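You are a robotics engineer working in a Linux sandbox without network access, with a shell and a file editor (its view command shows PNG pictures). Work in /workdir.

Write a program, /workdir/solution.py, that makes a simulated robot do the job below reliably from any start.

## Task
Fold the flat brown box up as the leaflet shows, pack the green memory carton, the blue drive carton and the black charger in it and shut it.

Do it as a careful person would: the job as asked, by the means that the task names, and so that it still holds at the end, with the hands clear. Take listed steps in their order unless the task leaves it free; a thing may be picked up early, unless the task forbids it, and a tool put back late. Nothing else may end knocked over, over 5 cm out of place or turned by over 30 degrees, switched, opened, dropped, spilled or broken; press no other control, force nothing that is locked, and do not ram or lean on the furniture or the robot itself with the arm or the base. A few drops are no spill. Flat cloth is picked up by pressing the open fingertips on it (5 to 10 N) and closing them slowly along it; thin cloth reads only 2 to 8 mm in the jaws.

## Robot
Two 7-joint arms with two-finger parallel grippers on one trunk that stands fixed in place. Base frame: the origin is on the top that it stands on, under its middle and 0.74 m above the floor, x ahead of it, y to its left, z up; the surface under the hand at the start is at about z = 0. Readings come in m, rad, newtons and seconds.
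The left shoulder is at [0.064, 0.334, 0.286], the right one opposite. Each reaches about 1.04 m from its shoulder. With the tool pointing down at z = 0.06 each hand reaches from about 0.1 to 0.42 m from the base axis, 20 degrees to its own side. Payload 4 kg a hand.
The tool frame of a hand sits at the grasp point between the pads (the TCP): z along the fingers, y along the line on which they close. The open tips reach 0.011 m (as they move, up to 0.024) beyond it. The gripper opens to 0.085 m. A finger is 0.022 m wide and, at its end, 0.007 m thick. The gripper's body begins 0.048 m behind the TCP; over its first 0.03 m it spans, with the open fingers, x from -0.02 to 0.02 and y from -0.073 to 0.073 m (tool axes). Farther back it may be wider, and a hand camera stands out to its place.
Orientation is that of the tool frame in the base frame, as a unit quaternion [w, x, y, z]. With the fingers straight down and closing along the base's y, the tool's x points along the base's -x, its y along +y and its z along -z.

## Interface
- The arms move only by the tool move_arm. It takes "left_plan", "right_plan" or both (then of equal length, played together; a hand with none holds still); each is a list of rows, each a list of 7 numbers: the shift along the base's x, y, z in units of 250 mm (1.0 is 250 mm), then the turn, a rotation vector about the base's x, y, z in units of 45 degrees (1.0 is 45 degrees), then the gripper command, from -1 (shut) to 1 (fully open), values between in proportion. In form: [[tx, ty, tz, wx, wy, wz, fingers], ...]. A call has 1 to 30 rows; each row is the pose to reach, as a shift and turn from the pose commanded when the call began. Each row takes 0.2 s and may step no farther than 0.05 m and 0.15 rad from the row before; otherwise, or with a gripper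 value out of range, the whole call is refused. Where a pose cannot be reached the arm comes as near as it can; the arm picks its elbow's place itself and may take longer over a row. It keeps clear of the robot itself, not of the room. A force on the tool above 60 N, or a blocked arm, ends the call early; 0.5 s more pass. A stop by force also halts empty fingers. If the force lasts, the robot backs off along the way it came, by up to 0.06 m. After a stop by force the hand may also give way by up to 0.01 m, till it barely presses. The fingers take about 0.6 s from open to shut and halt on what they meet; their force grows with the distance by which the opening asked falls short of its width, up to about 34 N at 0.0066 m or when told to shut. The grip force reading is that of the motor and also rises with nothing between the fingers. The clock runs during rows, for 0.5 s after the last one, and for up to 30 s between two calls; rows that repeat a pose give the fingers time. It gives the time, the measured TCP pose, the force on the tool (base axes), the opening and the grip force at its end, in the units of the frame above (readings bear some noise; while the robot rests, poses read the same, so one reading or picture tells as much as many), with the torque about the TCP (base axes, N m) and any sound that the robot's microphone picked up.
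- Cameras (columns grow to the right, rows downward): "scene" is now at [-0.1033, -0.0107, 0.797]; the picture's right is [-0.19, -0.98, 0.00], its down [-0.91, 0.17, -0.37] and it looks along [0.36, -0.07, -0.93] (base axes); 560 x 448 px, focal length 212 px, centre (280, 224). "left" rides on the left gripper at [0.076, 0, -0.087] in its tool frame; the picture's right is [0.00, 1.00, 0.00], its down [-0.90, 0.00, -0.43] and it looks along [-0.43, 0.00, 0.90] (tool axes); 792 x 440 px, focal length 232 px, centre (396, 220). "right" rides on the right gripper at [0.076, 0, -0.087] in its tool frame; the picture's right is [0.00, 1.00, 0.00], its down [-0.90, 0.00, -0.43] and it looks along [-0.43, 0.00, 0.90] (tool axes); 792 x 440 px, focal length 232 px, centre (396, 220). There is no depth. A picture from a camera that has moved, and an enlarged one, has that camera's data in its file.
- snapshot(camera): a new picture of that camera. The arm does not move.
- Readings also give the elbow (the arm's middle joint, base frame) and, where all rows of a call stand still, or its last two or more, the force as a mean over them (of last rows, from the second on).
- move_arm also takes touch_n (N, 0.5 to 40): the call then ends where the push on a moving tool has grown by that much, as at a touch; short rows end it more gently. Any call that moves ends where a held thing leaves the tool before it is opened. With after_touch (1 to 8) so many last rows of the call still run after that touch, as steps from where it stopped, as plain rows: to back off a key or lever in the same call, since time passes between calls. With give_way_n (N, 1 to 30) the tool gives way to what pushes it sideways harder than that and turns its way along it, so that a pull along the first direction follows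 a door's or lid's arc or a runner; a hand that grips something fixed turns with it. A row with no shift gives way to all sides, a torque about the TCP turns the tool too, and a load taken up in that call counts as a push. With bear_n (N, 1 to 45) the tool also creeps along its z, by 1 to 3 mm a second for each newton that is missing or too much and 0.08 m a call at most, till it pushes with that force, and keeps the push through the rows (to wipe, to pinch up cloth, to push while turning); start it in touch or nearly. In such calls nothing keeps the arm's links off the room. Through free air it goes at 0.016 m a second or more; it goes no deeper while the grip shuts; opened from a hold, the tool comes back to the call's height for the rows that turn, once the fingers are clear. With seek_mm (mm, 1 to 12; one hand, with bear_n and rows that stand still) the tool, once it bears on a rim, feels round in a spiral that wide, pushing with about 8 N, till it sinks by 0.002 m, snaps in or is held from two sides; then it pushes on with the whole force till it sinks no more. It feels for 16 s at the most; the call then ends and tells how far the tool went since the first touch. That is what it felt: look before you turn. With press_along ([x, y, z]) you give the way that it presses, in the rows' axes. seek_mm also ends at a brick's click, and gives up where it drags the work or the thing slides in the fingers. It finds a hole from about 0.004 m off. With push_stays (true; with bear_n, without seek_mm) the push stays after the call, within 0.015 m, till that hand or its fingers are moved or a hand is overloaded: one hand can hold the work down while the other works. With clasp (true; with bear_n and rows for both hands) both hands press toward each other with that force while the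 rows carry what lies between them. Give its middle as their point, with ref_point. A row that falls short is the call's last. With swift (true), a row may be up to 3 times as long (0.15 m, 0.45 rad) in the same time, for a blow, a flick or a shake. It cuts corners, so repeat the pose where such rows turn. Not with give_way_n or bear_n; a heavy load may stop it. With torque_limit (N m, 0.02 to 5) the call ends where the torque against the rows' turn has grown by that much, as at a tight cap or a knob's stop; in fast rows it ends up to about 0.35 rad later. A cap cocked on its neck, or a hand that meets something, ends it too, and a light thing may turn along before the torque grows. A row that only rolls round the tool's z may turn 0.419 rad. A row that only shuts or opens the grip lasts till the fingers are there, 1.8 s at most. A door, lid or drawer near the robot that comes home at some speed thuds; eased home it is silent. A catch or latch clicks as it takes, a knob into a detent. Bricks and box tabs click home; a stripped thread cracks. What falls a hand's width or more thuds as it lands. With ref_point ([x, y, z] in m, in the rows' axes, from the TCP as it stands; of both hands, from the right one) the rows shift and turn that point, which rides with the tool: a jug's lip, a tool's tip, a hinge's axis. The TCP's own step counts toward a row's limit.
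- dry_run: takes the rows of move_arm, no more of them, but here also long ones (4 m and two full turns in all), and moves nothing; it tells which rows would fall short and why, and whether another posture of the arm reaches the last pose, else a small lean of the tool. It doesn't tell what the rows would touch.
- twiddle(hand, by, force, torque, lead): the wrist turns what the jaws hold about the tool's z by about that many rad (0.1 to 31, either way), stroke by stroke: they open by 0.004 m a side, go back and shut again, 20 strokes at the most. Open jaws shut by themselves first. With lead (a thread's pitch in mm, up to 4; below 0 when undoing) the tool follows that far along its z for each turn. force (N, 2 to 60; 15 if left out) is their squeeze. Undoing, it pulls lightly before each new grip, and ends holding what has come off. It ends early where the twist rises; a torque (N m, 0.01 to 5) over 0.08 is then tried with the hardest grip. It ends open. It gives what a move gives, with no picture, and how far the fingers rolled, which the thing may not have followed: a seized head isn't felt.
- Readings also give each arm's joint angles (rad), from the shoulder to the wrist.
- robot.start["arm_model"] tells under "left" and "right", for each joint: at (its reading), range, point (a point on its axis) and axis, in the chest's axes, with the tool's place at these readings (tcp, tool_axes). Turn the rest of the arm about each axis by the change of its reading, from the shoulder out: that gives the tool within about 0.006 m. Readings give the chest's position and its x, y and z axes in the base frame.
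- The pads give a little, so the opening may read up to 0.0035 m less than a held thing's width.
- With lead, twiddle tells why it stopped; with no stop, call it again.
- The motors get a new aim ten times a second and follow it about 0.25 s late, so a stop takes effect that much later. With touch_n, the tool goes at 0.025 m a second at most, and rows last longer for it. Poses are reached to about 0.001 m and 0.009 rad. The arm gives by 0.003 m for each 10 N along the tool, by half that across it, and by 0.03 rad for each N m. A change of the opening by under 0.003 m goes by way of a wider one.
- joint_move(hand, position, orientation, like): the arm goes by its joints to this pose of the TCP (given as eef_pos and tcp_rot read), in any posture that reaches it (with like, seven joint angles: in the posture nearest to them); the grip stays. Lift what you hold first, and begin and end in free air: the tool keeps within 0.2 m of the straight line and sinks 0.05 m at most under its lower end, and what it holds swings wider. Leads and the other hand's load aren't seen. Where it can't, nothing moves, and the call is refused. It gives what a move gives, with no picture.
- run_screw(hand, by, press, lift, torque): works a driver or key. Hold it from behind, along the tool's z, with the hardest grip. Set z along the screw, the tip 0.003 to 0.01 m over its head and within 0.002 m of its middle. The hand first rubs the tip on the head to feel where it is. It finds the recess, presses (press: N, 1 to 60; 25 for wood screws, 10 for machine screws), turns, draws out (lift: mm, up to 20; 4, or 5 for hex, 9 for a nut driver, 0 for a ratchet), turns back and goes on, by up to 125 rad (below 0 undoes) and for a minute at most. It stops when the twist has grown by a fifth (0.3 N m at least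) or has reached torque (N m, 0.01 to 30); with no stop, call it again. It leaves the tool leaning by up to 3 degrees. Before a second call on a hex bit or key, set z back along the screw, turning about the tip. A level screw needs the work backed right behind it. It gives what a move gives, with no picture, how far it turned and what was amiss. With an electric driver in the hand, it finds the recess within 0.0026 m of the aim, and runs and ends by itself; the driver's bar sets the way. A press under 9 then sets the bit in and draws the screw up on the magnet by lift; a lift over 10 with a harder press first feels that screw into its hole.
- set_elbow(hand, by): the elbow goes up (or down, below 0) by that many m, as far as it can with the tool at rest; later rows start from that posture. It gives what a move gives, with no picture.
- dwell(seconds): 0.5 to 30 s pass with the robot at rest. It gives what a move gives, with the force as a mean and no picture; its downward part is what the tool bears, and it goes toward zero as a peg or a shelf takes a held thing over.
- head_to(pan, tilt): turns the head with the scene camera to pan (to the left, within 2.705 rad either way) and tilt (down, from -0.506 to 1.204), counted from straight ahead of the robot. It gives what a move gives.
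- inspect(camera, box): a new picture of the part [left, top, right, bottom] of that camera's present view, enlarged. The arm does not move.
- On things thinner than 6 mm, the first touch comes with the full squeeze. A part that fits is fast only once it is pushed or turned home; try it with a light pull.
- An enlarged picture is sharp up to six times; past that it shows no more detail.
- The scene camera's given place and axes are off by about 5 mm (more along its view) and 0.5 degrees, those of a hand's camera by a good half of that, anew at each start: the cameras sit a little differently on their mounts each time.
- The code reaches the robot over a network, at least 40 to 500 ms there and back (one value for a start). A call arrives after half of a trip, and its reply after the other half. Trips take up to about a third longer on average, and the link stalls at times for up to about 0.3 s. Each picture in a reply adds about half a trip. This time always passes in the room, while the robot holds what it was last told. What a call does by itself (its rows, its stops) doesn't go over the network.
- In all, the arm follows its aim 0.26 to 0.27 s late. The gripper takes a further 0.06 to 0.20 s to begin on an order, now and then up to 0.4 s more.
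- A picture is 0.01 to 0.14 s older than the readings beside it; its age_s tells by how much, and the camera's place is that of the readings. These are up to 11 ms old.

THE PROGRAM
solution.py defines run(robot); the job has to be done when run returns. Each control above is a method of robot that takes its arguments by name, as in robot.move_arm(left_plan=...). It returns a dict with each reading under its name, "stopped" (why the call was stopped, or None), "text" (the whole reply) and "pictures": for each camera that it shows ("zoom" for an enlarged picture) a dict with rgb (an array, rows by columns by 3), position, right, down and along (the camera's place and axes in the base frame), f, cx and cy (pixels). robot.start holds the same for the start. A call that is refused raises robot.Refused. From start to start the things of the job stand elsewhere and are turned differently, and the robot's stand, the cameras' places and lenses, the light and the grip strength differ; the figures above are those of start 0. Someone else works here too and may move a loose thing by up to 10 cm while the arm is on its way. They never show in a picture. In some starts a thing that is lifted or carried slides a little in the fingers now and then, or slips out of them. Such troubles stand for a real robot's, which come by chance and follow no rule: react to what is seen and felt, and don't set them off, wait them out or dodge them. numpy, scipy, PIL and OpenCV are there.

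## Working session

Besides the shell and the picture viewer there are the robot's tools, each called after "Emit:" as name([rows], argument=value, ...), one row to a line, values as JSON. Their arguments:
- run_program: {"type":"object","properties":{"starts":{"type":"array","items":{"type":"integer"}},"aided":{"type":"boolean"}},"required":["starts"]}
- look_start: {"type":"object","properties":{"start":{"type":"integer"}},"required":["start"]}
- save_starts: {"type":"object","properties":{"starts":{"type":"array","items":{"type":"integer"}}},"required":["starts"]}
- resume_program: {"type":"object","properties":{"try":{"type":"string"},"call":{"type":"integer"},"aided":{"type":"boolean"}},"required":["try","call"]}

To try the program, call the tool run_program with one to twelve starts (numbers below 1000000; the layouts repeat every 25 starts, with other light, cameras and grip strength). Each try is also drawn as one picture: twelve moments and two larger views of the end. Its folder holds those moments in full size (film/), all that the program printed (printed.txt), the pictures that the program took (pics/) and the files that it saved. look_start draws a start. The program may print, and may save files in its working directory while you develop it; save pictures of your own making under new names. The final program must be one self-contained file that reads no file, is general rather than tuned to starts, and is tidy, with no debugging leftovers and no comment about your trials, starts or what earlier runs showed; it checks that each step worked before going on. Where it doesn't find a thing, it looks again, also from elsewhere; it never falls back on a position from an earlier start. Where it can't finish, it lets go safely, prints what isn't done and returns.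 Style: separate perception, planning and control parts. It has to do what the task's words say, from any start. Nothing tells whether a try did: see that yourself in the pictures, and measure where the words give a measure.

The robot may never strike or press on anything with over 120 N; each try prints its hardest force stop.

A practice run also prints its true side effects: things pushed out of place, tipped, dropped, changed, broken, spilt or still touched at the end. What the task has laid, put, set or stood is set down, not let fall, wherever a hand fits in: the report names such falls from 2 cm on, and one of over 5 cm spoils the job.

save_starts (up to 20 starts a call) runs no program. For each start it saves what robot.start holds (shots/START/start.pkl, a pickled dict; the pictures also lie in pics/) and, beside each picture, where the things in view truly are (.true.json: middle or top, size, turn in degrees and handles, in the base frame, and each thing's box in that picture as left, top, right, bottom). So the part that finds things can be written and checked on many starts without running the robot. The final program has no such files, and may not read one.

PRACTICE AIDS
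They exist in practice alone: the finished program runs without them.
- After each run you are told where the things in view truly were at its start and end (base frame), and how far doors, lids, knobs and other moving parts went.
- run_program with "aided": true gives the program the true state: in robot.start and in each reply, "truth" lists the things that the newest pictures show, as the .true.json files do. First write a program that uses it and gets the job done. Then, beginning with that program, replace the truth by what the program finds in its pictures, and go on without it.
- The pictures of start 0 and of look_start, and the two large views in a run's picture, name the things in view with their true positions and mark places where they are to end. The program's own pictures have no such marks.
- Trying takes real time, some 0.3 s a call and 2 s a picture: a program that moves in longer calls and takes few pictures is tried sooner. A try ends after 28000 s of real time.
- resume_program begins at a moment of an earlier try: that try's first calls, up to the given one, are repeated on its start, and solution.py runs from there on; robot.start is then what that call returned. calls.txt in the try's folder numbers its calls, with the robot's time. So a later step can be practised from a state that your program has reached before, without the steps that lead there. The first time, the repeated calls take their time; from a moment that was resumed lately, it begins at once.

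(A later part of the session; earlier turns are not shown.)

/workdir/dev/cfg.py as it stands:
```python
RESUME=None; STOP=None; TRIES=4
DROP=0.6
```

```bash
cd /workdir && cat src/4_control.py && cat src/1_geometry.py
```

```text
# ======================================================================================================
# Control: moving the arms and taking pictures
# ======================================================================================================

MOST_CALLS_A_MOVE = 16


class Mirror:
    """The robot as seen in a mirror, left for right, so that one plan serves rooms that lie either way."""
    FLIP = np.array([1, -1, 1])

    def __init__(self, robot, reading):
        self.robot, self.Refused = robot, robot.Refused
        self.start = self.reflect(reading)

    def reflect(self, reply):
        image = dict(reply)
        for hand, other in OTHER.items():
            if f'{other}_eef_pos' in reply:
                image.update({f'{hand}_{key}': reply[f'{other}_{key}'] for key in ('finger_gap', 'joint angles')})
                image.update({f'{hand}_{key}': self.FLIP * reply[f'{other}_{key}']
                              for key in ('eef_pos', 'ft_force', 'elbow')})
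                image[f'{hand}_tcp_rot'] = np.array([1, -1, 1, -1]) * reply[f'{other}_tcp_rot']
        image['pictures'] = {OTHER.get(camera, camera): self.reflect_picture(picture)
                             for camera, picture in reply.get('pictures', {}).items()}
        return image

    def reflect_picture(self, picture):
        rgb = np.ascontiguousarray(picture['rgb'][:, ::-1])
        return {**picture, 'rgb': rgb, 'cx': rgb.shape[1] - picture['cx'], 'right': -self.FLIP * picture['right'],
                **{key: self.FLIP * picture[key] for key in ('position', 'down', 'along')}}

    def move_arm(self, **arguments):
        plans = {f'{OTHER[hand]}_plan': (np.array(arguments.pop(f'{hand}_plan')) * (1, -1, 1, -1, 1, -1, 1)).tolist()
                 for hand in HANDS if f'{hand}_plan' in arguments}
        return self.reflect(self.robot.move_arm(**plans, **arguments))

    def joint_move(self, hand, position, orientation, like):
        return self.reflect(self.robot.joint_move(hand=OTHER[hand], position=(self.FLIP * position).tolist(),
                                                  orientation=(np.array([1, -1, 1, -1]) * orientation).tolist(), like=like))

    def dwell(self, seconds):
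        return self.reflect(self.robot.dwell(seconds=seconds))

    def snapshot(self, camera):
        return self.reflect(self.robot.snapshot(camera=OTHER.get(camera, camera)))

    def inspect(self, camera, box):
        """The box is in the pixels of the real picture."""
        return self.reflect(self.robot.inspect(camera=OTHER.get(camera, camera), box=box))


class Arms:
    """Runs paths of poses on the robot and keeps track of the pose that each hand was last told."""

    def __init__(self, robot):
        self.robot = robot
        self.reading = robot.start
        self.sounds = []
        self.moves = 0
        self.aim = {hand: self.measured(hand) for hand in HANDS}

    def call(self, control, **arguments):
        try:
            reply = getattr(self.robot, control)(**arguments)
        except self.robot.Refused as refusal:
            raise Trouble(f'{control} was refused: {refusal}') from refusal
        self.reading = {**self.reading, **reply}
        self.sounds += re.findall(r'\w+', str(reply.get('heard') or ''))
        return reply

    def measured(self, hand):
        w, x, y, z = self.reading[f'{hand}_tcp_rot']
        return Pose(np.array(self.reading[f'{hand}_eef_pos']), Rotation.from_quat([x, y, z, w]), self.gap(hand))

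    def gap(self, hand):
        return self.reading[f'{hand}_finger_gap']

    def force(self, hand):
        return np.array(self.reading[f'{hand}_ft_force'])

    def wait(self, seconds):
        self.call('dwell', seconds=seconds)

    def steady_force(self, hand):
        self.wait(0.6)
        return self.force(hand)

    def take_bearings(self, hand):
        """Count further moves from where the hand really is."""
        self.aim[hand] = self.measured(hand).opened(self.aim[hand].gap)

    def rows(self, hand, path):
        start = self.aim[hand]
        return [[*map(float, (pose.pos - start.pos) / 0.25),
                 *map(float, (pose.rot * start.rot.inv()).as_rotvec() / (np.pi / 4)),
                 float(np.clip(2 * pose.gap / FULL_GAP - 1, -1, 1))] for pose in path]

    def fell_short(self, hand):
        """Whether the hand is farther from its aim than the load on it explains."""
        distance, turned = self.measured(hand).apart(self.aim[hand])
        load = np.linalg.norm(self.force(hand))
        return distance > 0.007 + 0.001 * load or turned > 3 + 0.4 * load

    def is_carrying(self, hand):
        return self.aim[hand].gap == 0 and self.gap(hand) > 0.016

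    def play(self, paths, **options):
        """Run one path a hand, together. Returns whether a touch, if one was asked for, ended them early.

        Card that slides off the fingers also stops the robot; the paths then go on from where it stands.
        """
        restarts = 0 if any(map(self.is_carrying, paths)) else 8
        for _ in range(MOST_CALLS_A_MOVE):
            if not any(paths.values()):
                return False
            length = min(max(map(len, paths.values())), 30)
            part = {hand: (path + (path[-1:] or [self.aim[hand]]) * length)[:length] for hand, path in paths.items()}
            plans = {f'{hand}_plan': self.rows(hand, path) for hand, path in part.items()}
            stopped = self.call('move_arm', **plans, **options)['stopped']
            self.moves += 1
            for hand, path in part.items():
                self.aim[hand] = path[-1]
                if stopped or 'bear_n' in options or self.fell_short(hand):
                    self.take_bearings(hand)
            if not stopped:
                paths = {hand: path[length:] and straight_path(self.aim[hand], path[length:length + 1], 0.049, 8.5)
                         + path[length + 1:] for hand, path in paths.items()}
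            elif 'left the tool' in stopped and restarts:
                row = re.search(r'row (\d+)', stopped)
                row = min(max(int(row.group(1)), 1), length) if row else 1
                paths = {hand: straight_path(self.aim[hand], [part[hand][row - 1]], 0.045, 8) + path[row:]
                         for hand, path in paths.items()}
                restarts -= 1
            elif 'touch_n' in options and 'left the tool' not in stopped:
                return True
            else:
                raise Trouble(f'a move was stopped: {stopped}')
        raise Trouble('a move did not come to its end')

    def move(self, hand, *targets, step=0.045, swing=8, **options):
        """Go through the targets along straight lines."""
        return self.play({hand: straight_path(self.aim[hand], targets, step, swing)}, **options)

    def travel(self, **targets):
        """Take each named hand through its list of targets in free air, and check that it got there."""
        for _ in range(2):
            self.play({hand: travel_path(hand, self.aim[hand], self.reading[f'{hand}_joint angles'][6], poses)
                       for hand, poses in targets.items()})
            for hand in targets:
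                self.take_bearings(hand)
            misses = {hand: self.aim[hand].apart(poses[-1]) for hand, poses in targets.items()}
            targets = {hand: [targets[hand][-1].at_least(self.aim[hand].pos[2]), targets[hand][-1]]
                       for hand, (distance, turned) in misses.items() if distance > 0.012 or turned > 4}
            if not targets:
                return
        raise Trouble('a hand did not get to its place')

    def come_over(self, hand, pose, height):
        """Cross to the pose at a safe height and come down to it."""
        self.travel(**{hand: [self.aim[hand].at_least(height), pose.at_least(height), pose]})

    def grip(self, hand, gap):
        self.move(hand, self.aim[hand].opened(gap))

    def lift(self, hand, by):
        self.move(hand, self.aim[hand].raised(by))
        self.take_bearings(hand)

    def go_to_rest(self, height):
        """Take the hands up to the height, then to their rest poses."""
        away = [hand for hand in HANDS if self.aim[hand].apart(rest_pose(hand))[0] > 0.012]
        if away:
            self.travel(**{hand: [self.aim[hand].at_least(height), rest_pose(hand)] for hand in away})
        for hand in away:
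            pose = self.aim[hand]
            if elbow_swing(hand, pose, np.array(self.reading[f'{hand}_elbow'])) > 0.06:
                x, y, z, w = pose.rot.as_quat().tolist()
                self.call('joint_move', hand=hand, position=pose.pos.tolist(), orientation=[w, x, y, z], like=REST_JOINTS)
                self.take_bearings(hand)

    def press(self, hand, pose, force, height):
        """Press the shut fingers down at the pose and keep the push while the other hand works."""
        self.come_over(hand, pose.raised(0.012), height)
        touched = self.move(hand, pose.raised(-0.006), step=0.003, touch_n=4)
        if not touched or self.aim[hand].pos[2] > pose.pos[2] + 0.007:
            raise Trouble(f'the {hand} hand did not find the card where it meant to hold it')
        self.move(hand, self.aim[hand], bear_n=force, push_stays=True, press_along=[0, 0, -1])

    def picture(self, camera, window=None):
        if window is None:
            return self.call('snapshot', camera=camera)['pictures'][camera]
        return self.call('inspect', camera=camera, box=window)['pictures']['zoom']
"""Fold the flat mailer box as the leaflet shows, pack the three items into it and shut it.

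The file has five parts: geometry, perception, planning, control, and the job that ties them together.
Places in the room are in metres, places on the box in millimetres, and all angles in degrees.
"""
import itertools
import re
from dataclasses import dataclass, field, replace

import cv2
import numpy as np
from scipy.optimize import least_squares
from scipy.spatial.transform import Rotation

HANDS = ('left', 'right')
OTHER = {'left': 'right', 'right': 'left'}
SIDE = {'left': 1, 'right': -1}
AHEAD, LEFTWARD, UP = np.eye(3)


class Trouble(Exception):
    """A step did not go as it should."""


# ======================================================================================================
# Geometry: the hand, the box and the items
# ======================================================================================================

def sin(angle):
    return np.sin(np.radians(angle))


def cos(angle):
    return np.cos(np.radians(angle))


def wrap(angle):
    return (angle + 180) % 360 - 180


def azimuth(vector):
    return np.degrees(np.arctan2(vector[1], vector[0]))


def heading(angle):
    return np.array([cos(angle), sin(angle), 0.0])


def turn(axis, angle):
    return Rotation.from_rotvec(np.radians(angle) * np.asarray(axis, float))


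FULL_GAP = 0.0852
FINGER_HALF_WIDTH = 0.011
SHUT_TIP_HALF_THICKNESS = 0.0065
WRIST_BEHIND_TCP = 0.31


def tip_reach(gap):
    """How far the finger tips stand beyond the TCP at this opening."""
    return np.sqrt(0.0575 ** 2 - (0.037 - (FULL_GAP - gap) / 2) ** 2) - 0.033


def attitude(camera_toward, *leans):
    """Fingers down with the camera on the given side; each (direction, angle) then leans the wrist that way."""
    rot = turn(UP, azimuth(camera_toward)) * turn(AHEAD, 180)
    for direction, angle in leans:
        rot = turn(np.cross(UP, direction), angle) * rot
    return rot


@dataclass(frozen=True)
class Pose:
    """Place of the TCP, orientation of the tool and opening of the fingers."""
    pos: np.ndarray
    rot: Rotation
    gap: float = 0.0

    @property
    def along(self):
        return self.rot.apply(UP)

    @property
    def wrist(self):
        return self.pos - WRIST_BEHIND_TCP * self.along

    def shifted(self, by):
        return replace(self, pos=self.pos + by)

    def raised(self, by):
        return self.shifted(by * UP)

    def at_least(self, height):
        return self.raised(max(height - self.pos[2], 0.0))

    def backed(self, by):
        return self.shifted(-by * self.along)

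    def opened(self, gap):
        return replace(self, gap=gap)

    def apart(self, other):
        """Distance and angle from another pose."""
        return np.linalg.norm(self.pos - other.pos), np.degrees((self.rot * other.rot.inv()).magnitude())


def tips_on(point, rot, gap=0.0):
    """The pose whose tips are centred over the point, their lowest corner at its height."""
    axes = rot.as_matrix()
    droop = FINGER_HALF_WIDTH * abs(axes[2, 0]) + (SHUT_TIP_HALF_THICKNESS + gap / 2) * abs(axes[2, 1])
    return Pose(point - axes[:, 2] * tip_reach(gap) + droop * UP, rot, gap)


def tips_around(point, rot, gap):
    """The pose that has the point midway between its tips."""
    return Pose(point - rot.apply(UP) * tip_reach(gap), rot, gap)


@dataclass(frozen=True)
class Place:
    """Where a thing lies on the bench. On the box, x runs to its right and y from its front to its lid."""
    x: float
    y: float
    yaw: float

    def axis(self, x, y):
        return x * heading(self.yaw) + y * heading(self.yaw + 90)

    def point(self, x, y, z=0.0):
        return np.array([self.x, self.y, z / 1000]) + self.axis(x, y) / 1000

    def to_room(self, points):
        return turn(UP, self.yaw).apply(np.asarray(points, float) / 1000) + self.point(0, 0)

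    def to_own(self, points):
        return turn(UP, -self.yaw).apply(points - self.point(0, 0)) * 1000

    def strays(self, other):
        """Distance in millimetres and turn in degrees from another place."""
        return 1000 * np.hypot(self.x - other.x, self.y - other.y), abs(wrap(self.yaw - other.yaw))


CARD = 3.0
SIDE_CREASE, WALL_CREASE, LID_CREASE, FLAP_CREASE, WING_CREASE = 101.5, 66.4, 111.7, 234.7, 97.0
EAR_CREASE = {-1: -63.3, 1: 62.5}
SIDE_LENGTH, WING_LENGTH, FLAP_LENGTH = 45.0, 36.0, 36.3
RIM_MIDDLE, RIM_HEIGHT = -63.0, 48.3
BLANK_MIDDLE = 53.0


@dataclass(frozen=True)
class Panel:
    """A convex piece of the flat blank, hinged to its parent along a crease through a point."""
    parent: str
    crease: tuple
    axis: tuple
    outline: tuple


def side_name(side, part):
    return ('left ' if side < 0 else 'right ') + part


def ear_name(side, end):
    return side_name(side, 'front ear' if end < 0 else 'back ear')


def blank_panels():
    def strip(near, near_width, far, far_width):
        return (-near_width, near), (near_width, near), (far_width, far), (-far_width, far)

    panels = {
        'base': Panel('', (0, 0), (1, 0), strip(-WALL_CREASE, SIDE_CREASE, WALL_CREASE, SIDE_CREASE)),
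        'front wall': Panel('base', (0, -WALL_CREASE), (-1, 0), strip(-WALL_CREASE, 101.5, -111.7, 101.5)),
        'wall top': Panel('front wall', (0, -111.7), (-1, 0), strip(-111.7, 97.5, -118.8, 97.5)),
        'inner wall': Panel('wall top', (0, -118.8), (-1, 0), strip(-118.8, 97.5, -161.5, 97.5)),
        'back wall': Panel('base', (0, WALL_CREASE), (1, 0), strip(WALL_CREASE, 101.5, LID_CREASE, 101.5)),
        'lid': Panel('back wall', (0, LID_CREASE), (1, 0), strip(LID_CREASE, 97, FLAP_CREASE, 97)),
        'lid flap': Panel('lid', (0, FLAP_CREASE), (1, 0), strip(FLAP_CREASE, 89.5, 271, 80.5)),
    }
    for side in (-1, 1):
        def mirrored(*corners):
            return tuple((side * x, y) for x, y in corners)

        wall = side_name(side, 'side')
        panels[wall] = Panel('base', (side * SIDE_CREASE, 0), (0, -side),
                             mirrored((101.5, -63.3), (146.5, -63.3), (146.5, 62.5), (101.5, 62.5)))
        panels[ear_name(side, -1)] = Panel(wall, (0, EAR_CREASE[-1]), (-1, 0), mirrored(
            (104, -63.3), (144.4, -63.3), (144.4, -102), (133.5, -122), (104, -122)))
        panels[ear_name(side, 1)] = Panel(wall, (0, EAR_CREASE[1]), (1, 0), mirrored(
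            (104, 62.5), (144.4, 62.5), (144.4, 96), (133.5, 116), (104, 116)))
        panels[side_name(side, 'lid wing')] = Panel('lid', (side * WING_CREASE, 0), (0, -side), mirrored(
            (97, 115), (120, 135), (133, 160), (133, 213), (97, 228)))
    return panels


PANELS = blank_panels()


@dataclass(frozen=True)
class Box:
    """The box's place and fold angles. When tipped, its back wall lies on the bench and the tray stands up."""
    place: Place
    angles: dict = field(default_factory=dict)
    tipped: bool = False

    def angle(self, name):
        return self.angles.get(name, 0.0)

    def folded(self, angles):
        return replace(self, angles={**self.angles, **angles})

    def slabs(self):
        """For each panel, the corners of its two faces in the room, as an array [face, corner, xyz]."""
        def hinge(panel, angle):
            matrix = turn((*panel.axis, 0), angle).as_matrix()
            pivot = np.array([*panel.crease, CARD / 2])
            return matrix, pivot - matrix @ pivot

        frames = {'': hinge(PANELS['back wall'], -self.angle('back wall') if self.tipped else 0)}
        to_room, origin = turn(UP, self.place.yaw).as_matrix() / 1000, self.place.point(0, 0)
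        slabs = {}
        for name, panel in PANELS.items():
            (outer, outer_shift), (own, own_shift) = frames[panel.parent], hinge(panel, self.angle(name))
            matrix, shift = frames[name] = outer @ own, outer @ own_shift + outer_shift
            corners = np.array([[(x, y, z) for x, y in panel.outline] for z in (0, CARD)])
            slabs[name] = (corners @ matrix.T + shift) @ to_room.T + origin
        return slabs

    def outline_points(self):
        """Points along the edges of all panels."""
        rims = [slab[1] for slab in self.slabs().values()]
        return np.concatenate([np.linspace(rim, np.roll(rim, 1, 0), 9).reshape(-1, 3) for rim in rims])


def places_between(start, goal, swing=None, pitch=5.0):
    """Places that take the blank from start to goal, turning it about its middle.

    Its corners swing no farther ahead than they lie at either end, as things may stand there.
    """
    def front_of(place):
        return Box(place).outline_points()[:, 0].max()

    swing = wrap(goal.yaw - start.yaw) if swing is None else swing
    first, last = start.point(0, BLANK_MIDDLE), goal.point(0, BLANK_MIDDLE)
    count = int(max(abs(swing) / pitch, np.linalg.norm(last - first) / 0.012)) + 2
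    limit = max(front_of(start), front_of(goal)) + 0.004
    places = []
    for share in np.linspace(0, 1, count):
        yaw = start.yaw + share * swing
        x, y, _ = first + share * (last - first) - heading(yaw + 90) * BLANK_MIDDLE / 1000
        places.append(Place(x - max(front_of(Place(x, y, yaw)) - limit, 0), y, yaw))
    return places


@dataclass(frozen=True)
class Item:
    """A thing to pack: its size in millimetres (its length runs along its own y) and its slot in the box."""
    name: str
    width: float
    length: float
    height: float
    slot: float

    def corners(self, place, z, margin=0.0):
        x, y = self.width / 2 + margin, self.length / 2 + margin
        return place.to_room([(-x, -y, z), (x, -y, z), (x, y, z), (-x, y, z)])


MEMORY = Item('green memory carton', 40, 84, 18, -54)
DRIVE = Item('blue drive carton', 36, 92, 18, 0)
CHARGER = Item('black charger', 42, 90, 24, 54)
ITEMS = (MEMORY, DRIVE, CHARGER)
SLOT_Y = 2.0
```

```bash
cd /workdir && cat src/2_perception.py; cat dev/hook_base.py dev/hook_job.py
```

```text
# ======================================================================================================
# Perception: colours, the box's outline, the items and the bare bench
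# ======================================================================================================

CARD_REDNESS = 0.52


def square(size):
    return np.ones((size, size), np.uint8)


def chroma(rgb):
    """Brightness, log(red / green) and log(blue / green); shade leaves the last two as they are."""
    image = cv2.GaussianBlur(rgb.astype(np.float32), (0, 0), 0.8) + 2
    return image[..., 1], np.log(image[..., 0] / image[..., 1]), np.log(image[..., 2] / image[..., 1])


def bench_colour(pictures):
    """The green bench's brightness and chroma in these pictures of one camera."""
    samples = []
    for picture in pictures:
        level, red, blue = chroma(picture['rgb'])
        green = (red + blue < -0.38) & (red < -0.1) & (level > 30)
        samples.append(np.column_stack([level[green], red[green], blue[green]]))
    samples = np.concatenate(samples)
    if len(samples) < 500:
        raise Trouble('the bench is not in view')
    return np.median(samples, axis=0)


class Colours:
    """A picture sorted by colour, measured from the colour of the bench."""

    def __init__(self, rgb, bench):
        level, red, blue = chroma(rgb)
        self.level = level / bench[0]
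        self.redness = red - bench[1]
        self.blueness = blue - bench[2] + 0.173 * self.redness
        matt = (self.blueness > -0.16) & (self.blueness < 0.1) & (self.level > 0.22)
        self.card = matt & (self.redness >= CARD_REDNESS / 2) & (self.redness < 0.85)
        self.bench = matt & (self.redness < CARD_REDNESS / 2) & (self.redness > -0.16)
        self.votes = self.card.astype(np.float32) - self.bench


@dataclass(frozen=True)
class View:
    """A picture with its camera: the rows of axes are the picture's right, its down and the line of sight."""
    camera: str
    origin: np.ndarray
    axes: np.ndarray
    focal: float
    centre: np.ndarray
    colours: Colours

    def remounted(self, error):
        """With the camera shifted (mm) and turned (degrees) along and about its own axes."""
        turned = Rotation.from_rotvec(np.radians(error[3:])).as_matrix()
        return replace(self, origin=self.origin + error[:3] @ self.axes / 1000, axes=turned.T @ self.axes)

    def project(self, points):
        seen = (points - self.origin) @ self.axes.T
        return self.centre + self.focal * seen[..., :2] / np.maximum(seen[..., 2:], 0.02)

    def on_level(self, pixels, height):
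        rays = np.column_stack([(pixels - self.centre) / self.focal, np.ones(len(pixels))]) @ self.axes
        return self.origin + rays * (height - self.origin[2]) / np.minimum(rays[:, 2:], -0.05)

    def sample(self, image, pixels):
        """The image's values at an array [row, column, uv] of pixels; zero outside the picture."""
        pixels = pixels.astype(np.float32)
        return cv2.remap(image.astype(np.float32), pixels[..., 0], pixels[..., 1], cv2.INTER_LINEAR)

    def silhouette(self, solids):
        mask = np.zeros(self.colours.card.shape, np.uint8)
        for corners in solids:
            hull = cv2.convexHull(np.round(16 * self.project(corners.reshape(-1, 3))).astype(np.int32))
            cv2.fillConvexPoly(mask, hull, 1, shift=4)
        return mask


def climb(score, start, steps, halvings):
    """Raise the score by steps along each parameter, halving the steps whenever none of them helps."""
    best, steps = np.array(start, float), np.array(steps, float)
    top = score(best)
    for _ in range(halvings + 1):
        for _ in range(25):
            before = top
            for move in np.concatenate([np.diag(steps), -np.diag(steps)]):
                if (value := score(best + move)) > top:
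                    best, top = best + move, value
            if top == before:
                break
        steps /= 2
    return best, top


def box_corners(box):
    return np.concatenate([slab.reshape(-1, 3) for slab in box.slabs().values()])


@dataclass(frozen=True)
class EdgeMarks:
    """Points on the model's outline, each as a blend of two corners, and where a picture shows that outline."""
    first: np.ndarray
    second: np.ndarray
    share: np.ndarray
    normals: np.ndarray
    found: np.ndarray

    def misses(self, view, corners):
        points = corners[self.first] * (1 - self.share) + corners[self.second] * self.share
        return ((view.project(points) - self.found) * self.normals).sum(axis=1)


def mark_edges(view, box, span):
    """Look up to span pixels to either side of the model's outline for the change from card to bench."""
    slabs = list(box.slabs().values())
    pixels = view.project(box_corners(box))
    first, second, share, normals, offset = [], [], [], [], 0
    for slab in slabs:
        own = pixels[offset:offset + slab.size // 3]
        hull = cv2.convexHull(own.astype(np.float32), returnPoints=False).ravel()
        for start, end in zip(hull, np.roll(hull, -1)):
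            side = own[end] - own[start]
            length = np.linalg.norm(side)
            for along in np.arange(3, min(length, 400) - 2, 4):
                first.append(offset + start)
                second.append(offset + end)
                share.append([along / length])
                normals.append((side[1] / length, -side[0] / length))
        offset += len(own)
    first, second, share, normals = np.array(first), np.array(second), np.array(share), np.array(normals)
    points = pixels[first] * (1 - share) + pixels[second] * share
    steps = np.arange(-span - 3, span + 4)
    lines = points[:, None] + steps[None, :, None] * normals[:, None]
    on_outline = view.sample(view.silhouette(slabs), lines)[:, span + 5:span + 8].max(axis=1) < 0.5
    excess = view.sample(view.colours.redness, lines) - CARD_REDNESS / 2
    votes = view.sample(view.colours.votes, lines)
    here, beyond = excess[:, 3:-4], excess[:, 4:-3]
    crossing = ((here >= 0) & (beyond < 0) & (votes[:, :-7] + votes[:, 1:-6] > 1.5)
                & (votes[:, 6:-1] + votes[:, 7:] < -1.5))
    offsets = np.where(crossing, steps[3:-4] + here / np.maximum(here - beyond, 1e-6), np.inf)
    nearest = offsets[np.arange(len(offsets)), np.abs(offsets).argmin(axis=1)]
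    good = on_outline & np.isfinite(nearest)
    return EdgeMarks(first[good], second[good], share[good], normals[good],
                     points[good] + nearest[good, None] * normals[good])


def varied(box, change, free):
    """The box shifted (mm), turned and with the free angles changed (degrees)."""
    place = Place(box.place.x + change[0] / 1000, box.place.y + change[1] / 1000, box.place.yaw + change[2])
    return replace(box, place=place).folded({name: box.angle(name) + by for name, by in zip(free, change[3:])})


def cover(views, box):
    """How much more card than bench the box's silhouette covers in the views."""
    slabs = box.slabs().values()
    return sum(cv2.sumElems(view.colours.votes * view.silhouette(slabs))[0] for view in views)


def fit_edges(views, box, free, cameras=(), spans=(4, 3)):
    """Fit the box to the outlines in the views, and with it the mounts of the named cameras."""
    count = 3 + len(free)
    spread = np.array([100, 100, 50] + [8] * len(free) + [4, 4, 4, 0.4, 0.4, 0.4] * len(cameras))

    def unpack(change):
        errors = dict(zip(cameras, change[count:].reshape(-1, 6)))
        placed = [view.remounted(errors[view.camera]) if cameras else view for view in views]
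        return varied(box, change[:count], free), placed, errors

    def misses(change):
        trial, placed, _ = unpack(change)
        corners = box_corners(trial)
        return np.concatenate([mark.misses(view, corners) for mark, view in zip(marks, placed)] + [change / spread])

    change = np.zeros(len(spread))
    for span in spans:
        trial, placed, _ = unpack(change)
        marks = [mark_edges(view, trial, span) for view in placed]
        change = least_squares(misses, change, loss='soft_l1', f_scale=0.5, max_nfev=12).x
    trial, _, errors = unpack(change)
    return trial, errors


GOOD_FIT, POOR_FIT = 0.008, 0.05


def mismatch(views, box):
    """The share of the pixels along the box's outline that show card outside it or bench inside it."""
    near, far = square(7), square(19)
    wrong = total = 0
    for view in views:
        shape = view.silhouette(box.slabs().values())
        outside, inside = cv2.dilate(shape, far) > cv2.dilate(shape, near), cv2.erode(shape, near) > cv2.erode(shape, far)
        wrong += (view.colours.card & outside).sum() + (view.colours.bench & inside).sum()
        total += np.count_nonzero(view.colours.votes[outside | inside])
    return wrong / total if total > 1000 else 1.0


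def settle_place(views, box):
    change, _ = climb(lambda change: cover(views, varied(box, change, ())), (0, 0, 0), (12, 12, 4), 2)
    return varied(box, change, ())


def settle_angles(views, box, names, pitch):
    """Try the named angles together through their whole range; where the pictures can't tell, they stay."""
    ranges = [(box.angle(name), *range(0, 111, pitch)) for name in names]
    trials = [box.folded(dict(zip(names, angles))) for angles in itertools.product(*ranges)]
    return max(trials, key=lambda trial: cover(views, trial)
               - 1.5 * sum(abs(trial.angle(name) - box.angle(name)) for name in names))


def box_guesses(views, box, free):
    """Fits of the box: first near to what is believed, then with all folds free, then from other places."""
    def fitted(box, chains):
        for names in chains:
            box = settle_angles(views, box, names, 5 if len(names) == 1 else 10)
        box = settle_place(views, box)
        for name in dict.fromkeys(itertools.chain(*chains)):
            box = settle_angles(views, box, [name], 5)
        return fit_edges(views, box, list(dict.fromkeys(itertools.chain(*chains))))[0]

    named = [[name] for name in free]
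    every = [['front wall', 'inner wall'], ['back wall', 'lid']] + [[name] for name in PANELS if name != 'base']
    yield fitted(box, named)
    yield fitted(settle_place(views, box), named)
    yield fitted(box, every)
    if box.angle('back wall') > 10:
        yield fitted(replace(box, tipped=not box.tipped), named + [['back wall']])
    starts = itertools.product((-70, 0, 70), (-70, 0, 70), (-30, 0, 30))
    box = max((settle_place(views, varied(box, start, ())) for start in starts), key=lambda trial: cover(views, trial))
    yield fitted(box, named)
    yield fitted(box, every)


def track_box(views, box, free):
    """The box as the views show it, starting from what is believed and with the named angles left free."""
    fits = []
    for guess in box_guesses(views, box, free):
        fits.append((mismatch(views, guess), guess))
        if fits[-1][0] < GOOD_FIT:
            return guess
    misfit, guess = min(fits, key=lambda fit: fit[0] + GOOD_FIT * fits.index(fit) / 2)
    if misfit > POOR_FIT:
        raise Trouble('the box does not look as it should')
    return guess


GRID = 0.004
GRID_X, GRID_Y = np.meshgrid(np.arange(-0.16, 0.52, GRID), np.arange(-0.8, 0.8, GRID), indexing='ij')


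def from_above(view, image):
    """The image as it lies on the bench, over the grid."""
    return view.sample(image, view.project(np.stack([GRID_X, GRID_Y, np.zeros_like(GRID_X)], axis=-1)))


def find_blank(view):
    """The flat blank's rough place, by matching its outline at every turn."""
    votes = np.pad(from_above(view, view.colours.votes), 65)
    best = (-np.inf, None)
    for yaw in range(-180, 180, 4):
        middle = Place(0, 0, yaw).point(0, BLANK_MIDDLE)
        shape = np.zeros((131, 131), np.uint8)
        for slab in Box(Place(-middle[0], -middle[1], yaw)).slabs().values():
            cv2.fillConvexPoly(shape, np.round(slab[0, :, 1::-1] / GRID + 65).astype(np.int32), 1)
        pattern = 2.0 * shape.astype(np.float32) - cv2.dilate(shape, square(11))
        _, score, _, (column, row) = cv2.minMaxLoc(cv2.matchTemplate(votes, pattern, cv2.TM_CCORR))
        if score / shape.sum() > best[0]:
            best = (score / shape.sum(), Place(GRID_X[row, 0] - middle[0], GRID_Y[0, column] - middle[1], yaw))
    if best[0] < 0.6:
        raise Trouble('the flat box is not to be seen')
    return Box(best[1])


class Cameras:
    """Turns pictures into views, with each camera's colour cast and the error of its mount taken out."""

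    def __init__(self, pictures):
        """Calibrates on (camera, picture) pairs that show the flat blank, the first one all of it."""
        names = sorted({camera for camera, _ in pictures})
        self.bench = {name: bench_colour([picture for camera, picture in pictures if camera == name]) for name in names}
        self.errors = {name: np.zeros(6) for name in names}
        views = [self.view(*pair) for pair in pictures]
        self.blank, self.errors = fit_edges(views, find_blank(views[0]), (), names, spans=(14, 8, 4, 3))
        if mismatch([view.remounted(self.errors[view.camera]) for view in views], self.blank) > 2 * GOOD_FIT:
            raise Trouble('the pictures of the flat box do not agree')

    def view(self, camera, picture):
        return plain_view(camera, picture, self.bench[camera]).remounted(self.errors[camera])


def plain_view(camera, picture, bench):
    axes = np.array([picture['right'], picture['down'], picture['along']], float)
    return View(camera, np.array(picture['position'], float), axes, float(picture['f']),
                np.array([picture['cx'], picture['cy']]) - 0.5, Colours(picture['rgb'], bench))


def work_window(view):
    """The part of the head camera's picture that shows where the box is worked on."""
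    pixels = view.project(np.array(list(itertools.product((-0.05, 0.46), (-0.34, 0.34), (0, 0.06)))))
    return [int(edge) for edge in (*pixels.min(axis=0), *pixels.max(axis=0))]


def bench_ends(view):
    """How far the bench runs to the right and to the left (as y), as far as the grid goes."""
    bare = from_above(view, view.colours.bench) > 0.9
    columns = GRID_Y[0, cv2.erode(bare.astype(np.uint8), square(3)).sum(axis=0) > 3]
    return columns.min() - GRID, columns.max() + GRID


LABEL_SHARE = (0.81, 0.88)


def item_mark(item, place, floor):
    """The solid by which an item is known: the charger's rounded black body, or the white label on a carton."""
    if item is CHARGER:
        return np.concatenate([item.corners(place, floor + z, margin=-1.2) for z in (1, item.height - 1)])
    label = replace(item, width=item.width * LABEL_SHARE[0], length=item.length * LABEL_SHARE[1])
    return label.corners(place, floor + item.height)


def mark_blobs(view, item):
    """Outlines of the patches that have the colour of the item's mark."""
    colours = view.colours
    if item is CHARGER:
        grey = (colours.redness > 0.14) & (colours.blueness > 0.06)
        masks = [cv2.morphologyEx((shade & (colours.level < level)).astype(np.uint8), cv2.MORPH_OPEN, square(3))
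                 for shade in (grey, grey | (colours.level < 0.17)) for level in (0.6, 1.1)]
    else:
        white = (np.abs(colours.redness - 0.34) < 0.16) & (np.abs(colours.blueness - 0.18) < 0.12)
        masks = [(white & (colours.level > 0.75)).astype(np.uint8)]
    return [outline for mask in masks for outline in cv2.findContours(mask, cv2.RETR_LIST, cv2.CHAIN_APPROX_NONE)[0]
            if len(outline) > 30]


def looks_like(view, item, place, floor):
    """Whether the item's top looks right: a carton's coloured rim, or the charger's bar code between plain ends."""
    colours, top = view.colours, floor + item.height
    if item is CHARGER:
        x, y = np.meshgrid(np.arange(-14, 15, 2), np.arange(-38, 39, 2))
        spots = place.to_room(np.column_stack([x.ravel(), y.ravel(), np.full(x.size, top)]))
        level = view.sample(colours.level, view.project(spots).reshape(*x.shape, 2))
        ends, middle = level[np.abs(y) > 27], level[np.abs(y) < 20]
        body = np.median(ends)
        return body < 1 and np.percentile(middle, 93) > max(1.45 * body, body + 0.2, 1.25 * np.percentile(ends, 95))
    rim = (view.silhouette([item.corners(place, top)]) > view.silhouette([item_mark(item, place, floor)]))
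    if not rim.any():
        return False
    blueness, redness = np.median(colours.blueness[rim]), np.median(colours.redness[rim])
    return blueness > 0.3 if item is DRIVE else blueness < 0.15 and redness < 0.2


def item_sightings(view, item, floor):
    """(match, place) for each patch in the view that has the shape and colours of the item."""
    sightings = []
    for outline in mark_blobs(view, item):
        height = floor + item.height * (0.5 if item is CHARGER else 1)
        flat = view.on_level(cv2.convexHull(outline)[:, 0].astype(float), height / 1000)[:, :2]
        (x, y), sizes, angle = cv2.minAreaRect((1000 * flat).astype(np.float32))
        if not (0.5 < min(sizes) / item.width < 2 and 0.6 < max(sizes) / item.length < 1.6):
            continue
        blob = cv2.fillConvexPoly(np.zeros(view.colours.card.shape, np.uint8), cv2.convexHull(outline), 1)

        def match(at):
            shape = view.silhouette([item_mark(item, Place(at[0] / 1000, at[1] / 1000, at[2]), floor)])
            return cv2.countNonZero(shape & blob) / cv2.countNonZero(shape | blob)

        at, overlap = climb(match, (x, y, angle - 90 * (sizes[0] > sizes[1])), (4, 4, 8), 4)
        place = Place(at[0] / 1000, at[1] / 1000, at[2])
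        within = GRID_X.min() < place.x < 0.46 and abs(place.y) < 0.72
        if within and overlap > 0.78 and looks_like(view, item, place, floor):
            sightings.append((overlap, place))
    return sightings


def find_item(views, item, floor=0.0):
    """The item's place from the view that shows it best, or None."""
    sightings = [sighting for view in views for sighting in item_sightings(view, item, floor)]
    return max(sightings, key=lambda sighting: sighting[0])[1] if sightings else None


class BenchMap:
    """Where the bench is bare, and how far it is from each spot to anything that is not part of the job."""

    def __init__(self, views, box, places, lifted):
        def footprint(solids, margin):
            mask = np.zeros(GRID_X.shape, np.uint8)
            for corners in solids:
                cells = (corners.reshape(-1, 3)[:, 1::-1] - (GRID_Y.min(), GRID_X.min())) / GRID
                cv2.fillConvexPoly(mask, cv2.convexHull(np.round(cells).astype(np.int32)), 1)
            return cv2.dilate(mask, square(2 * margin + 1)) > 0

        seen = np.any([from_above(view, view.colours.bench) > 0.5 for view in views], axis=0)
        seen = cv2.morphologyEx(seen.astype(np.uint8), cv2.MORPH_CLOSE, square(5)) > 0
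        items = {item: item.corners(place, 0) for item, place in places.items()}
        others = [corners for item, corners in items.items() if item is not lifted]
        self.bare = (seen | footprint([items[lifted]], 4)) & ~footprint(others, 1) & ~footprint(box.slabs().values(), 6)
        harmless = seen | footprint([*items.values(), *box.slabs().values()], 4)
        harmless |= GRID_X > GRID_X[seen].max() - 0.02
        self.room = GRID * cv2.distanceTransform(harmless.astype(np.uint8), cv2.DIST_L2, 3)

    @staticmethod
    def cells(points):
        rows, columns = np.round((points[:, :2] - (GRID_X.min(), GRID_Y.min())) / GRID).astype(int).T
        return np.clip(rows, 0, GRID_X.shape[0] - 1), np.clip(columns, 0, GRID_X.shape[1] - 1)

    def is_bare(self, place, half_width, half_length):
        spots = itertools.product(np.linspace(-half_width, half_width, 15), np.linspace(-half_length, half_length, 17), [0])
        return self.bare[self.cells(place.to_room(list(spots)))].all()

    def room_at(self, points):
        return self.room[self.cells(points)]


# ---------------- dev hooks
import pickle, os, time, sys
np.set_printoptions(precision=3,suppress=True,linewidth=200)
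class Watchdog(BaseException): pass
class Spy:
    def __init__(s,robot):
        s._r=robot; s.t0=time.time(); s.start=robot.start; s.Refused=robot.Refused; s.n=0; s.T={}; s.k=0; s.old={}; s.step=''
        s.note(robot.start)
    def note(s,r):
        if 'left_eef_pos' in r: s.last=r
        for t in r.get('truth',[]) or []: s.T[t['name'].replace('flat brown box ','')]=t
    def __getattr__(s,name):
        def f(**kw):
            s.n+=1
            if s.n>1800 or s.last['time_s']>2100 or time.time()-s.t0>2700: raise Watchdog()
            r=getattr(s._r,name)(**kw); s.note(r)
            if 'left_eef_pos' in r:
                fr=sys._getframe(1); names=[]
                while fr:
                    if isinstance(fr.f_locals.get('self'),Job): names.append('%s:%d'%(fr.f_code.co_name,fr.f_lineno))
                    fr=fr.f_back
                hs=[h for h in HANDS if h+'_plan' in kw] or HANDS; t=s.T.get('flat brown box',{})
                open('log.txt','a').write('%d %s %s '%(s.n,name[:4],names[0] if names else '')+' '.join('%s%s F%s g%.1f'%(h[0],np.round(1000*np.array(r[h+'_eef_pos'])).astype(int).tolist(),np.round(r[h+'_ft_force']).astype(int).tolist(),1000*r[h+'_finger_gap']) for h in hs).replace(', ',',')+' %s %s'%((r['stopped'] or '')[:70],r.get('heard') or '')+' | %s %s '%(t.get('centre','')[:2],t.get('yaw'))+' '.join('%s=%.0f'%(''.join(w[0] for w in n.split()),v['now']) for n,v in s.T.items() if 'now' in v and n in PANELS and abs(v['now']-s.old.get(n,0))>1.5 and not(s.step[:4]=='roll' and n in FRONT))+s.tab(r,hs)+'\n')
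                s.old.update({n:v['now'] for n,v in s.T.items() if 'now' in v and abs(v['now']-s.old.get(n,0))>1.5})
            if name in('snapshot','inspect'):
                p=list(r['pictures'].values())[0]; q={k:v for k,v in p.items() if k!='rgb'}
                q['png']=cv2.imencode('.png',p['rgb'])[1]; q['camera']=kw['camera']; q['truth']=dict(s.T); q['step']=s.step; q['call']=s.n
                q['hands']={h:(s.last[h+'_eef_pos'],s.last[h+'_tcp_rot'],s.last[h+'_finger_gap']) for h in HANDS}
                os.makedirs('v',exist_ok=True); pickle.dump(q,open('v/%04d.pkl'%s.n,'wb'))
            return r
        return f
    def tab(s,r,hs):
        if s.step[:4]!='roll' or 'wall top' not in s.T: return ''
        fw,wt,iw=[s.T[k]['now'] for k in FRONT]
        return ' <%.1f %.1f %.1f tab %.1f,%.1f> ff%.0f'%(fw,wt,iw,-66.4-45.3*cos(fw)-7.1*cos(fw+wt)-46.2*cos(fw+wt+iw),1.5+45.3*sin(fw)+7.1*sin(fw+wt)+46.2*sin(fw+wt+iw),max(r[h+'_finger_force'] for h in hs))
    def tag(s,state,free):
        pickle.dump((state,free,dict(s.T)),open('v/%04d.look'%s.n,'wb'))

RESUME=None
STOP=None
ABS=False
DROP=0
exec(open('/workdir/dev/cfg.py').read())
def truth_box(spy,mir):
    T=spy.T; t=T.get('flat brown box')
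    if not t: return None,{}
    pl=Place(t['centre'][0],-t['centre'][1] if mir else t['centre'][1],180-t['yaw'] if mir else t['yaw'])
    sw=lambda n: n.replace('left','#').replace('right','left').replace('#','right') if mir else n
    return pl,{sw(n):v['now'] for n,v in T.items() if 'now' in v and sw(n) in PANELS},t.get('tilt',0)
def ab(n): return ''.join(w[0] for w in n.split())
def report(j,spy,free=()):
    mir=isinstance(j.arms.robot,Mirror); r=truth_box(spy,mir); b=j.box
    o='  #%d look (%.0f,%.0f,%.1f)'%(spy.n,b.place.x*1000,b.place.y*1000,b.place.yaw)
    if r[0]:
        if not b.tipped: o+=' err %.1f,%.1f,%.1f'%(1000*(b.place.x-r[0].x),1000*(b.place.y-r[0].y),wrap(b.place.yaw-r[0].yaw))
        o+=''.join(' %s %.0f/%.0f'%(ab(n),b.angle(n),r[1].get(n,np.nan)) for n in PANELS if n in free or abs(b.angle(n)-r[1].get(n,b.angle(n)))>9)
        if r[2]: o+=' tilt %s'%r[2]
    else: o+=''.join(' %s %.0f'%(ab(n),b.angle(n)) for n in free)
    open('looks.txt','a').write(o+'\n'); open('log.txt','a').write(o+'\n')
def dump_state(j):
    b=j.box; c=j.cameras
    d={k:v for k,v in vars(j).items() if k not in('arms','box','cameras','views','places','looked_after','packed','unsettled')}
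    return dict(mir=isinstance(j.arms.robot,Mirror),sounds=j.arms.sounds,gaps={h:j.arms.aim[h].gap for h in HANDS},rest=d,
      box=b and (b.place.x,b.place.y,b.place.yaw,b.angles,b.tipped),cam=c and (c.bench,c.errors),
      places={i.name:(p.x,p.y,p.yaw) for i,p in j.places.items()})
def load_state(j,spy,s):
    if s['mir']: j.arms=Arms(Mirror(spy,spy.start))
    j.arms.sounds=s['sounds']; vars(j).update(s['rest'])
    for h in HANDS: j.arms.aim[h]=j.arms.aim[h].opened(s['gaps'][h])
    if s['box']: j.box=Box(Place(*s['box'][:3]),*s['box'][3:])
    if s['cam']: j.cameras=Cameras.__new__(Cameras); j.cameras.bench,j.cameras.errors=s['cam']
    j.places={i:Place(*s['places'][i.name]) for i in ITEMS if i.name in s['places']}
def run(robot):
    import traceback
    spy=Spy(robot); j=Job(spy); first=0
    if RESUME:
        s=pickle.load(open('/workdir/runs/%s/state/%02d.pkl'%RESUME,'rb')); load_state(j,spy,s); first=RESUME[1]; spy.n=s['n']; spy.T=s['T']
    look=Job.look
    def spy_look(self,*free,**kw):
        r=look(self,*free,**kw); report(self,spy,free); spy.tag(dump_state(self),free); return r
    Job.look=spy_look
    rest=Arms.go_to_rest
    def abs_rest(self,height):
        away=[h for h in HANDS if np.linalg.norm(self.aim[h].pos-rest_pose(h).pos)>0.005]; rest(self,height)
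        for h in away:
            pose=rest_pose(h); x,y,z,w=pose.rot.as_quat().tolist()
            self.call('joint_move',hand=h,position=pose.pos.tolist(),orientation=[w,x,y,z],like=list(map(float,self.reading[h+'_joint angles']))); self.take_bearings(h)
    if ABS: Arms.go_to_rest=abs_rest
    sd=Job.set_down; dropped=set(); rng=np.random.default_rng(int(1e6*abs(spy.start['left_eef_pos'][1]))+int(1e6*abs(spy.start['right_eef_pos'][0])))
    def drop(self,hand,pose,height):
        if DROP and spy.step[:4]=='pack' and spy.step not in dropped and rng.random()<DROP:
            dropped.add(spy.step); a=self.arms; h=pose.opened(0.0); top=a.aim[hand].at_least(pose.pos[2]+height)
            path=travel_path(hand,a.aim[hand],a.reading[hand+'_joint angles'][6],[top,h.raised(height)])
            near=[k for k,q in enumerate(path) if np.linalg.norm(q.pos[:2]-pose.pos[:2])<(0.27 if height>0.1 else 0.12)]
            k=rng.choice(near); a.play({hand:path[:k+1]}); at=np.round(self.box.place.to_own(a.aim[hand].pos)); a.grip(hand,pose.gap+0.012); a.wait(1.5); self.overview()
            t=spy.T[spy.step[9:]]; c=np.array(t['centre'])*(1,-1 if isinstance(a.robot,Mirror) else 1,1)
            print('DROP',spy.step[9:14],at,'->',np.round(self.box.place.to_own(c)),t['yaw'],t.get('tilt'),'#%d'%spy.n)
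            raise Trouble('forced')
        return sd(self,hand,pose,height)
    Job.set_down=drop
    os.makedirs('state',exist_ok=True); t0=time.time()
    steps=j.steps()
    for k,(title,step,args) in enumerate(steps):
        if k<first: continue
        j.arms.wait(0.5)
        pickle.dump({**dump_state(j),'n':spy.n,'T':spy.T},open('state/%02d.pkl'%k,'wb'))
        spy.step=title; 
        for f in('looks.txt','log.txt'): open(f,'a').write('[%d] #%d t%.0f r%.0f %s\n'%(k,spy.n,spy.last['time_s'],time.time()-t0,title))
        if STOP is not None and k>=STOP: return
        try:
            if not j.attempt(title,step,args,*([TRIES] if TRIES else [])): print('FAILED at',k); return
        except BaseException: print(traceback.format_exc()[-900:]); return
        if k==1: report(j,spy)
    print('DONE t%.0f r%.0f'%(spy.last['time_s'],time.time()-t0),{ab(n):v['now'] for n,v in spy.T.items() if n in('lid','back wall','lid flap','inner wall')})
```

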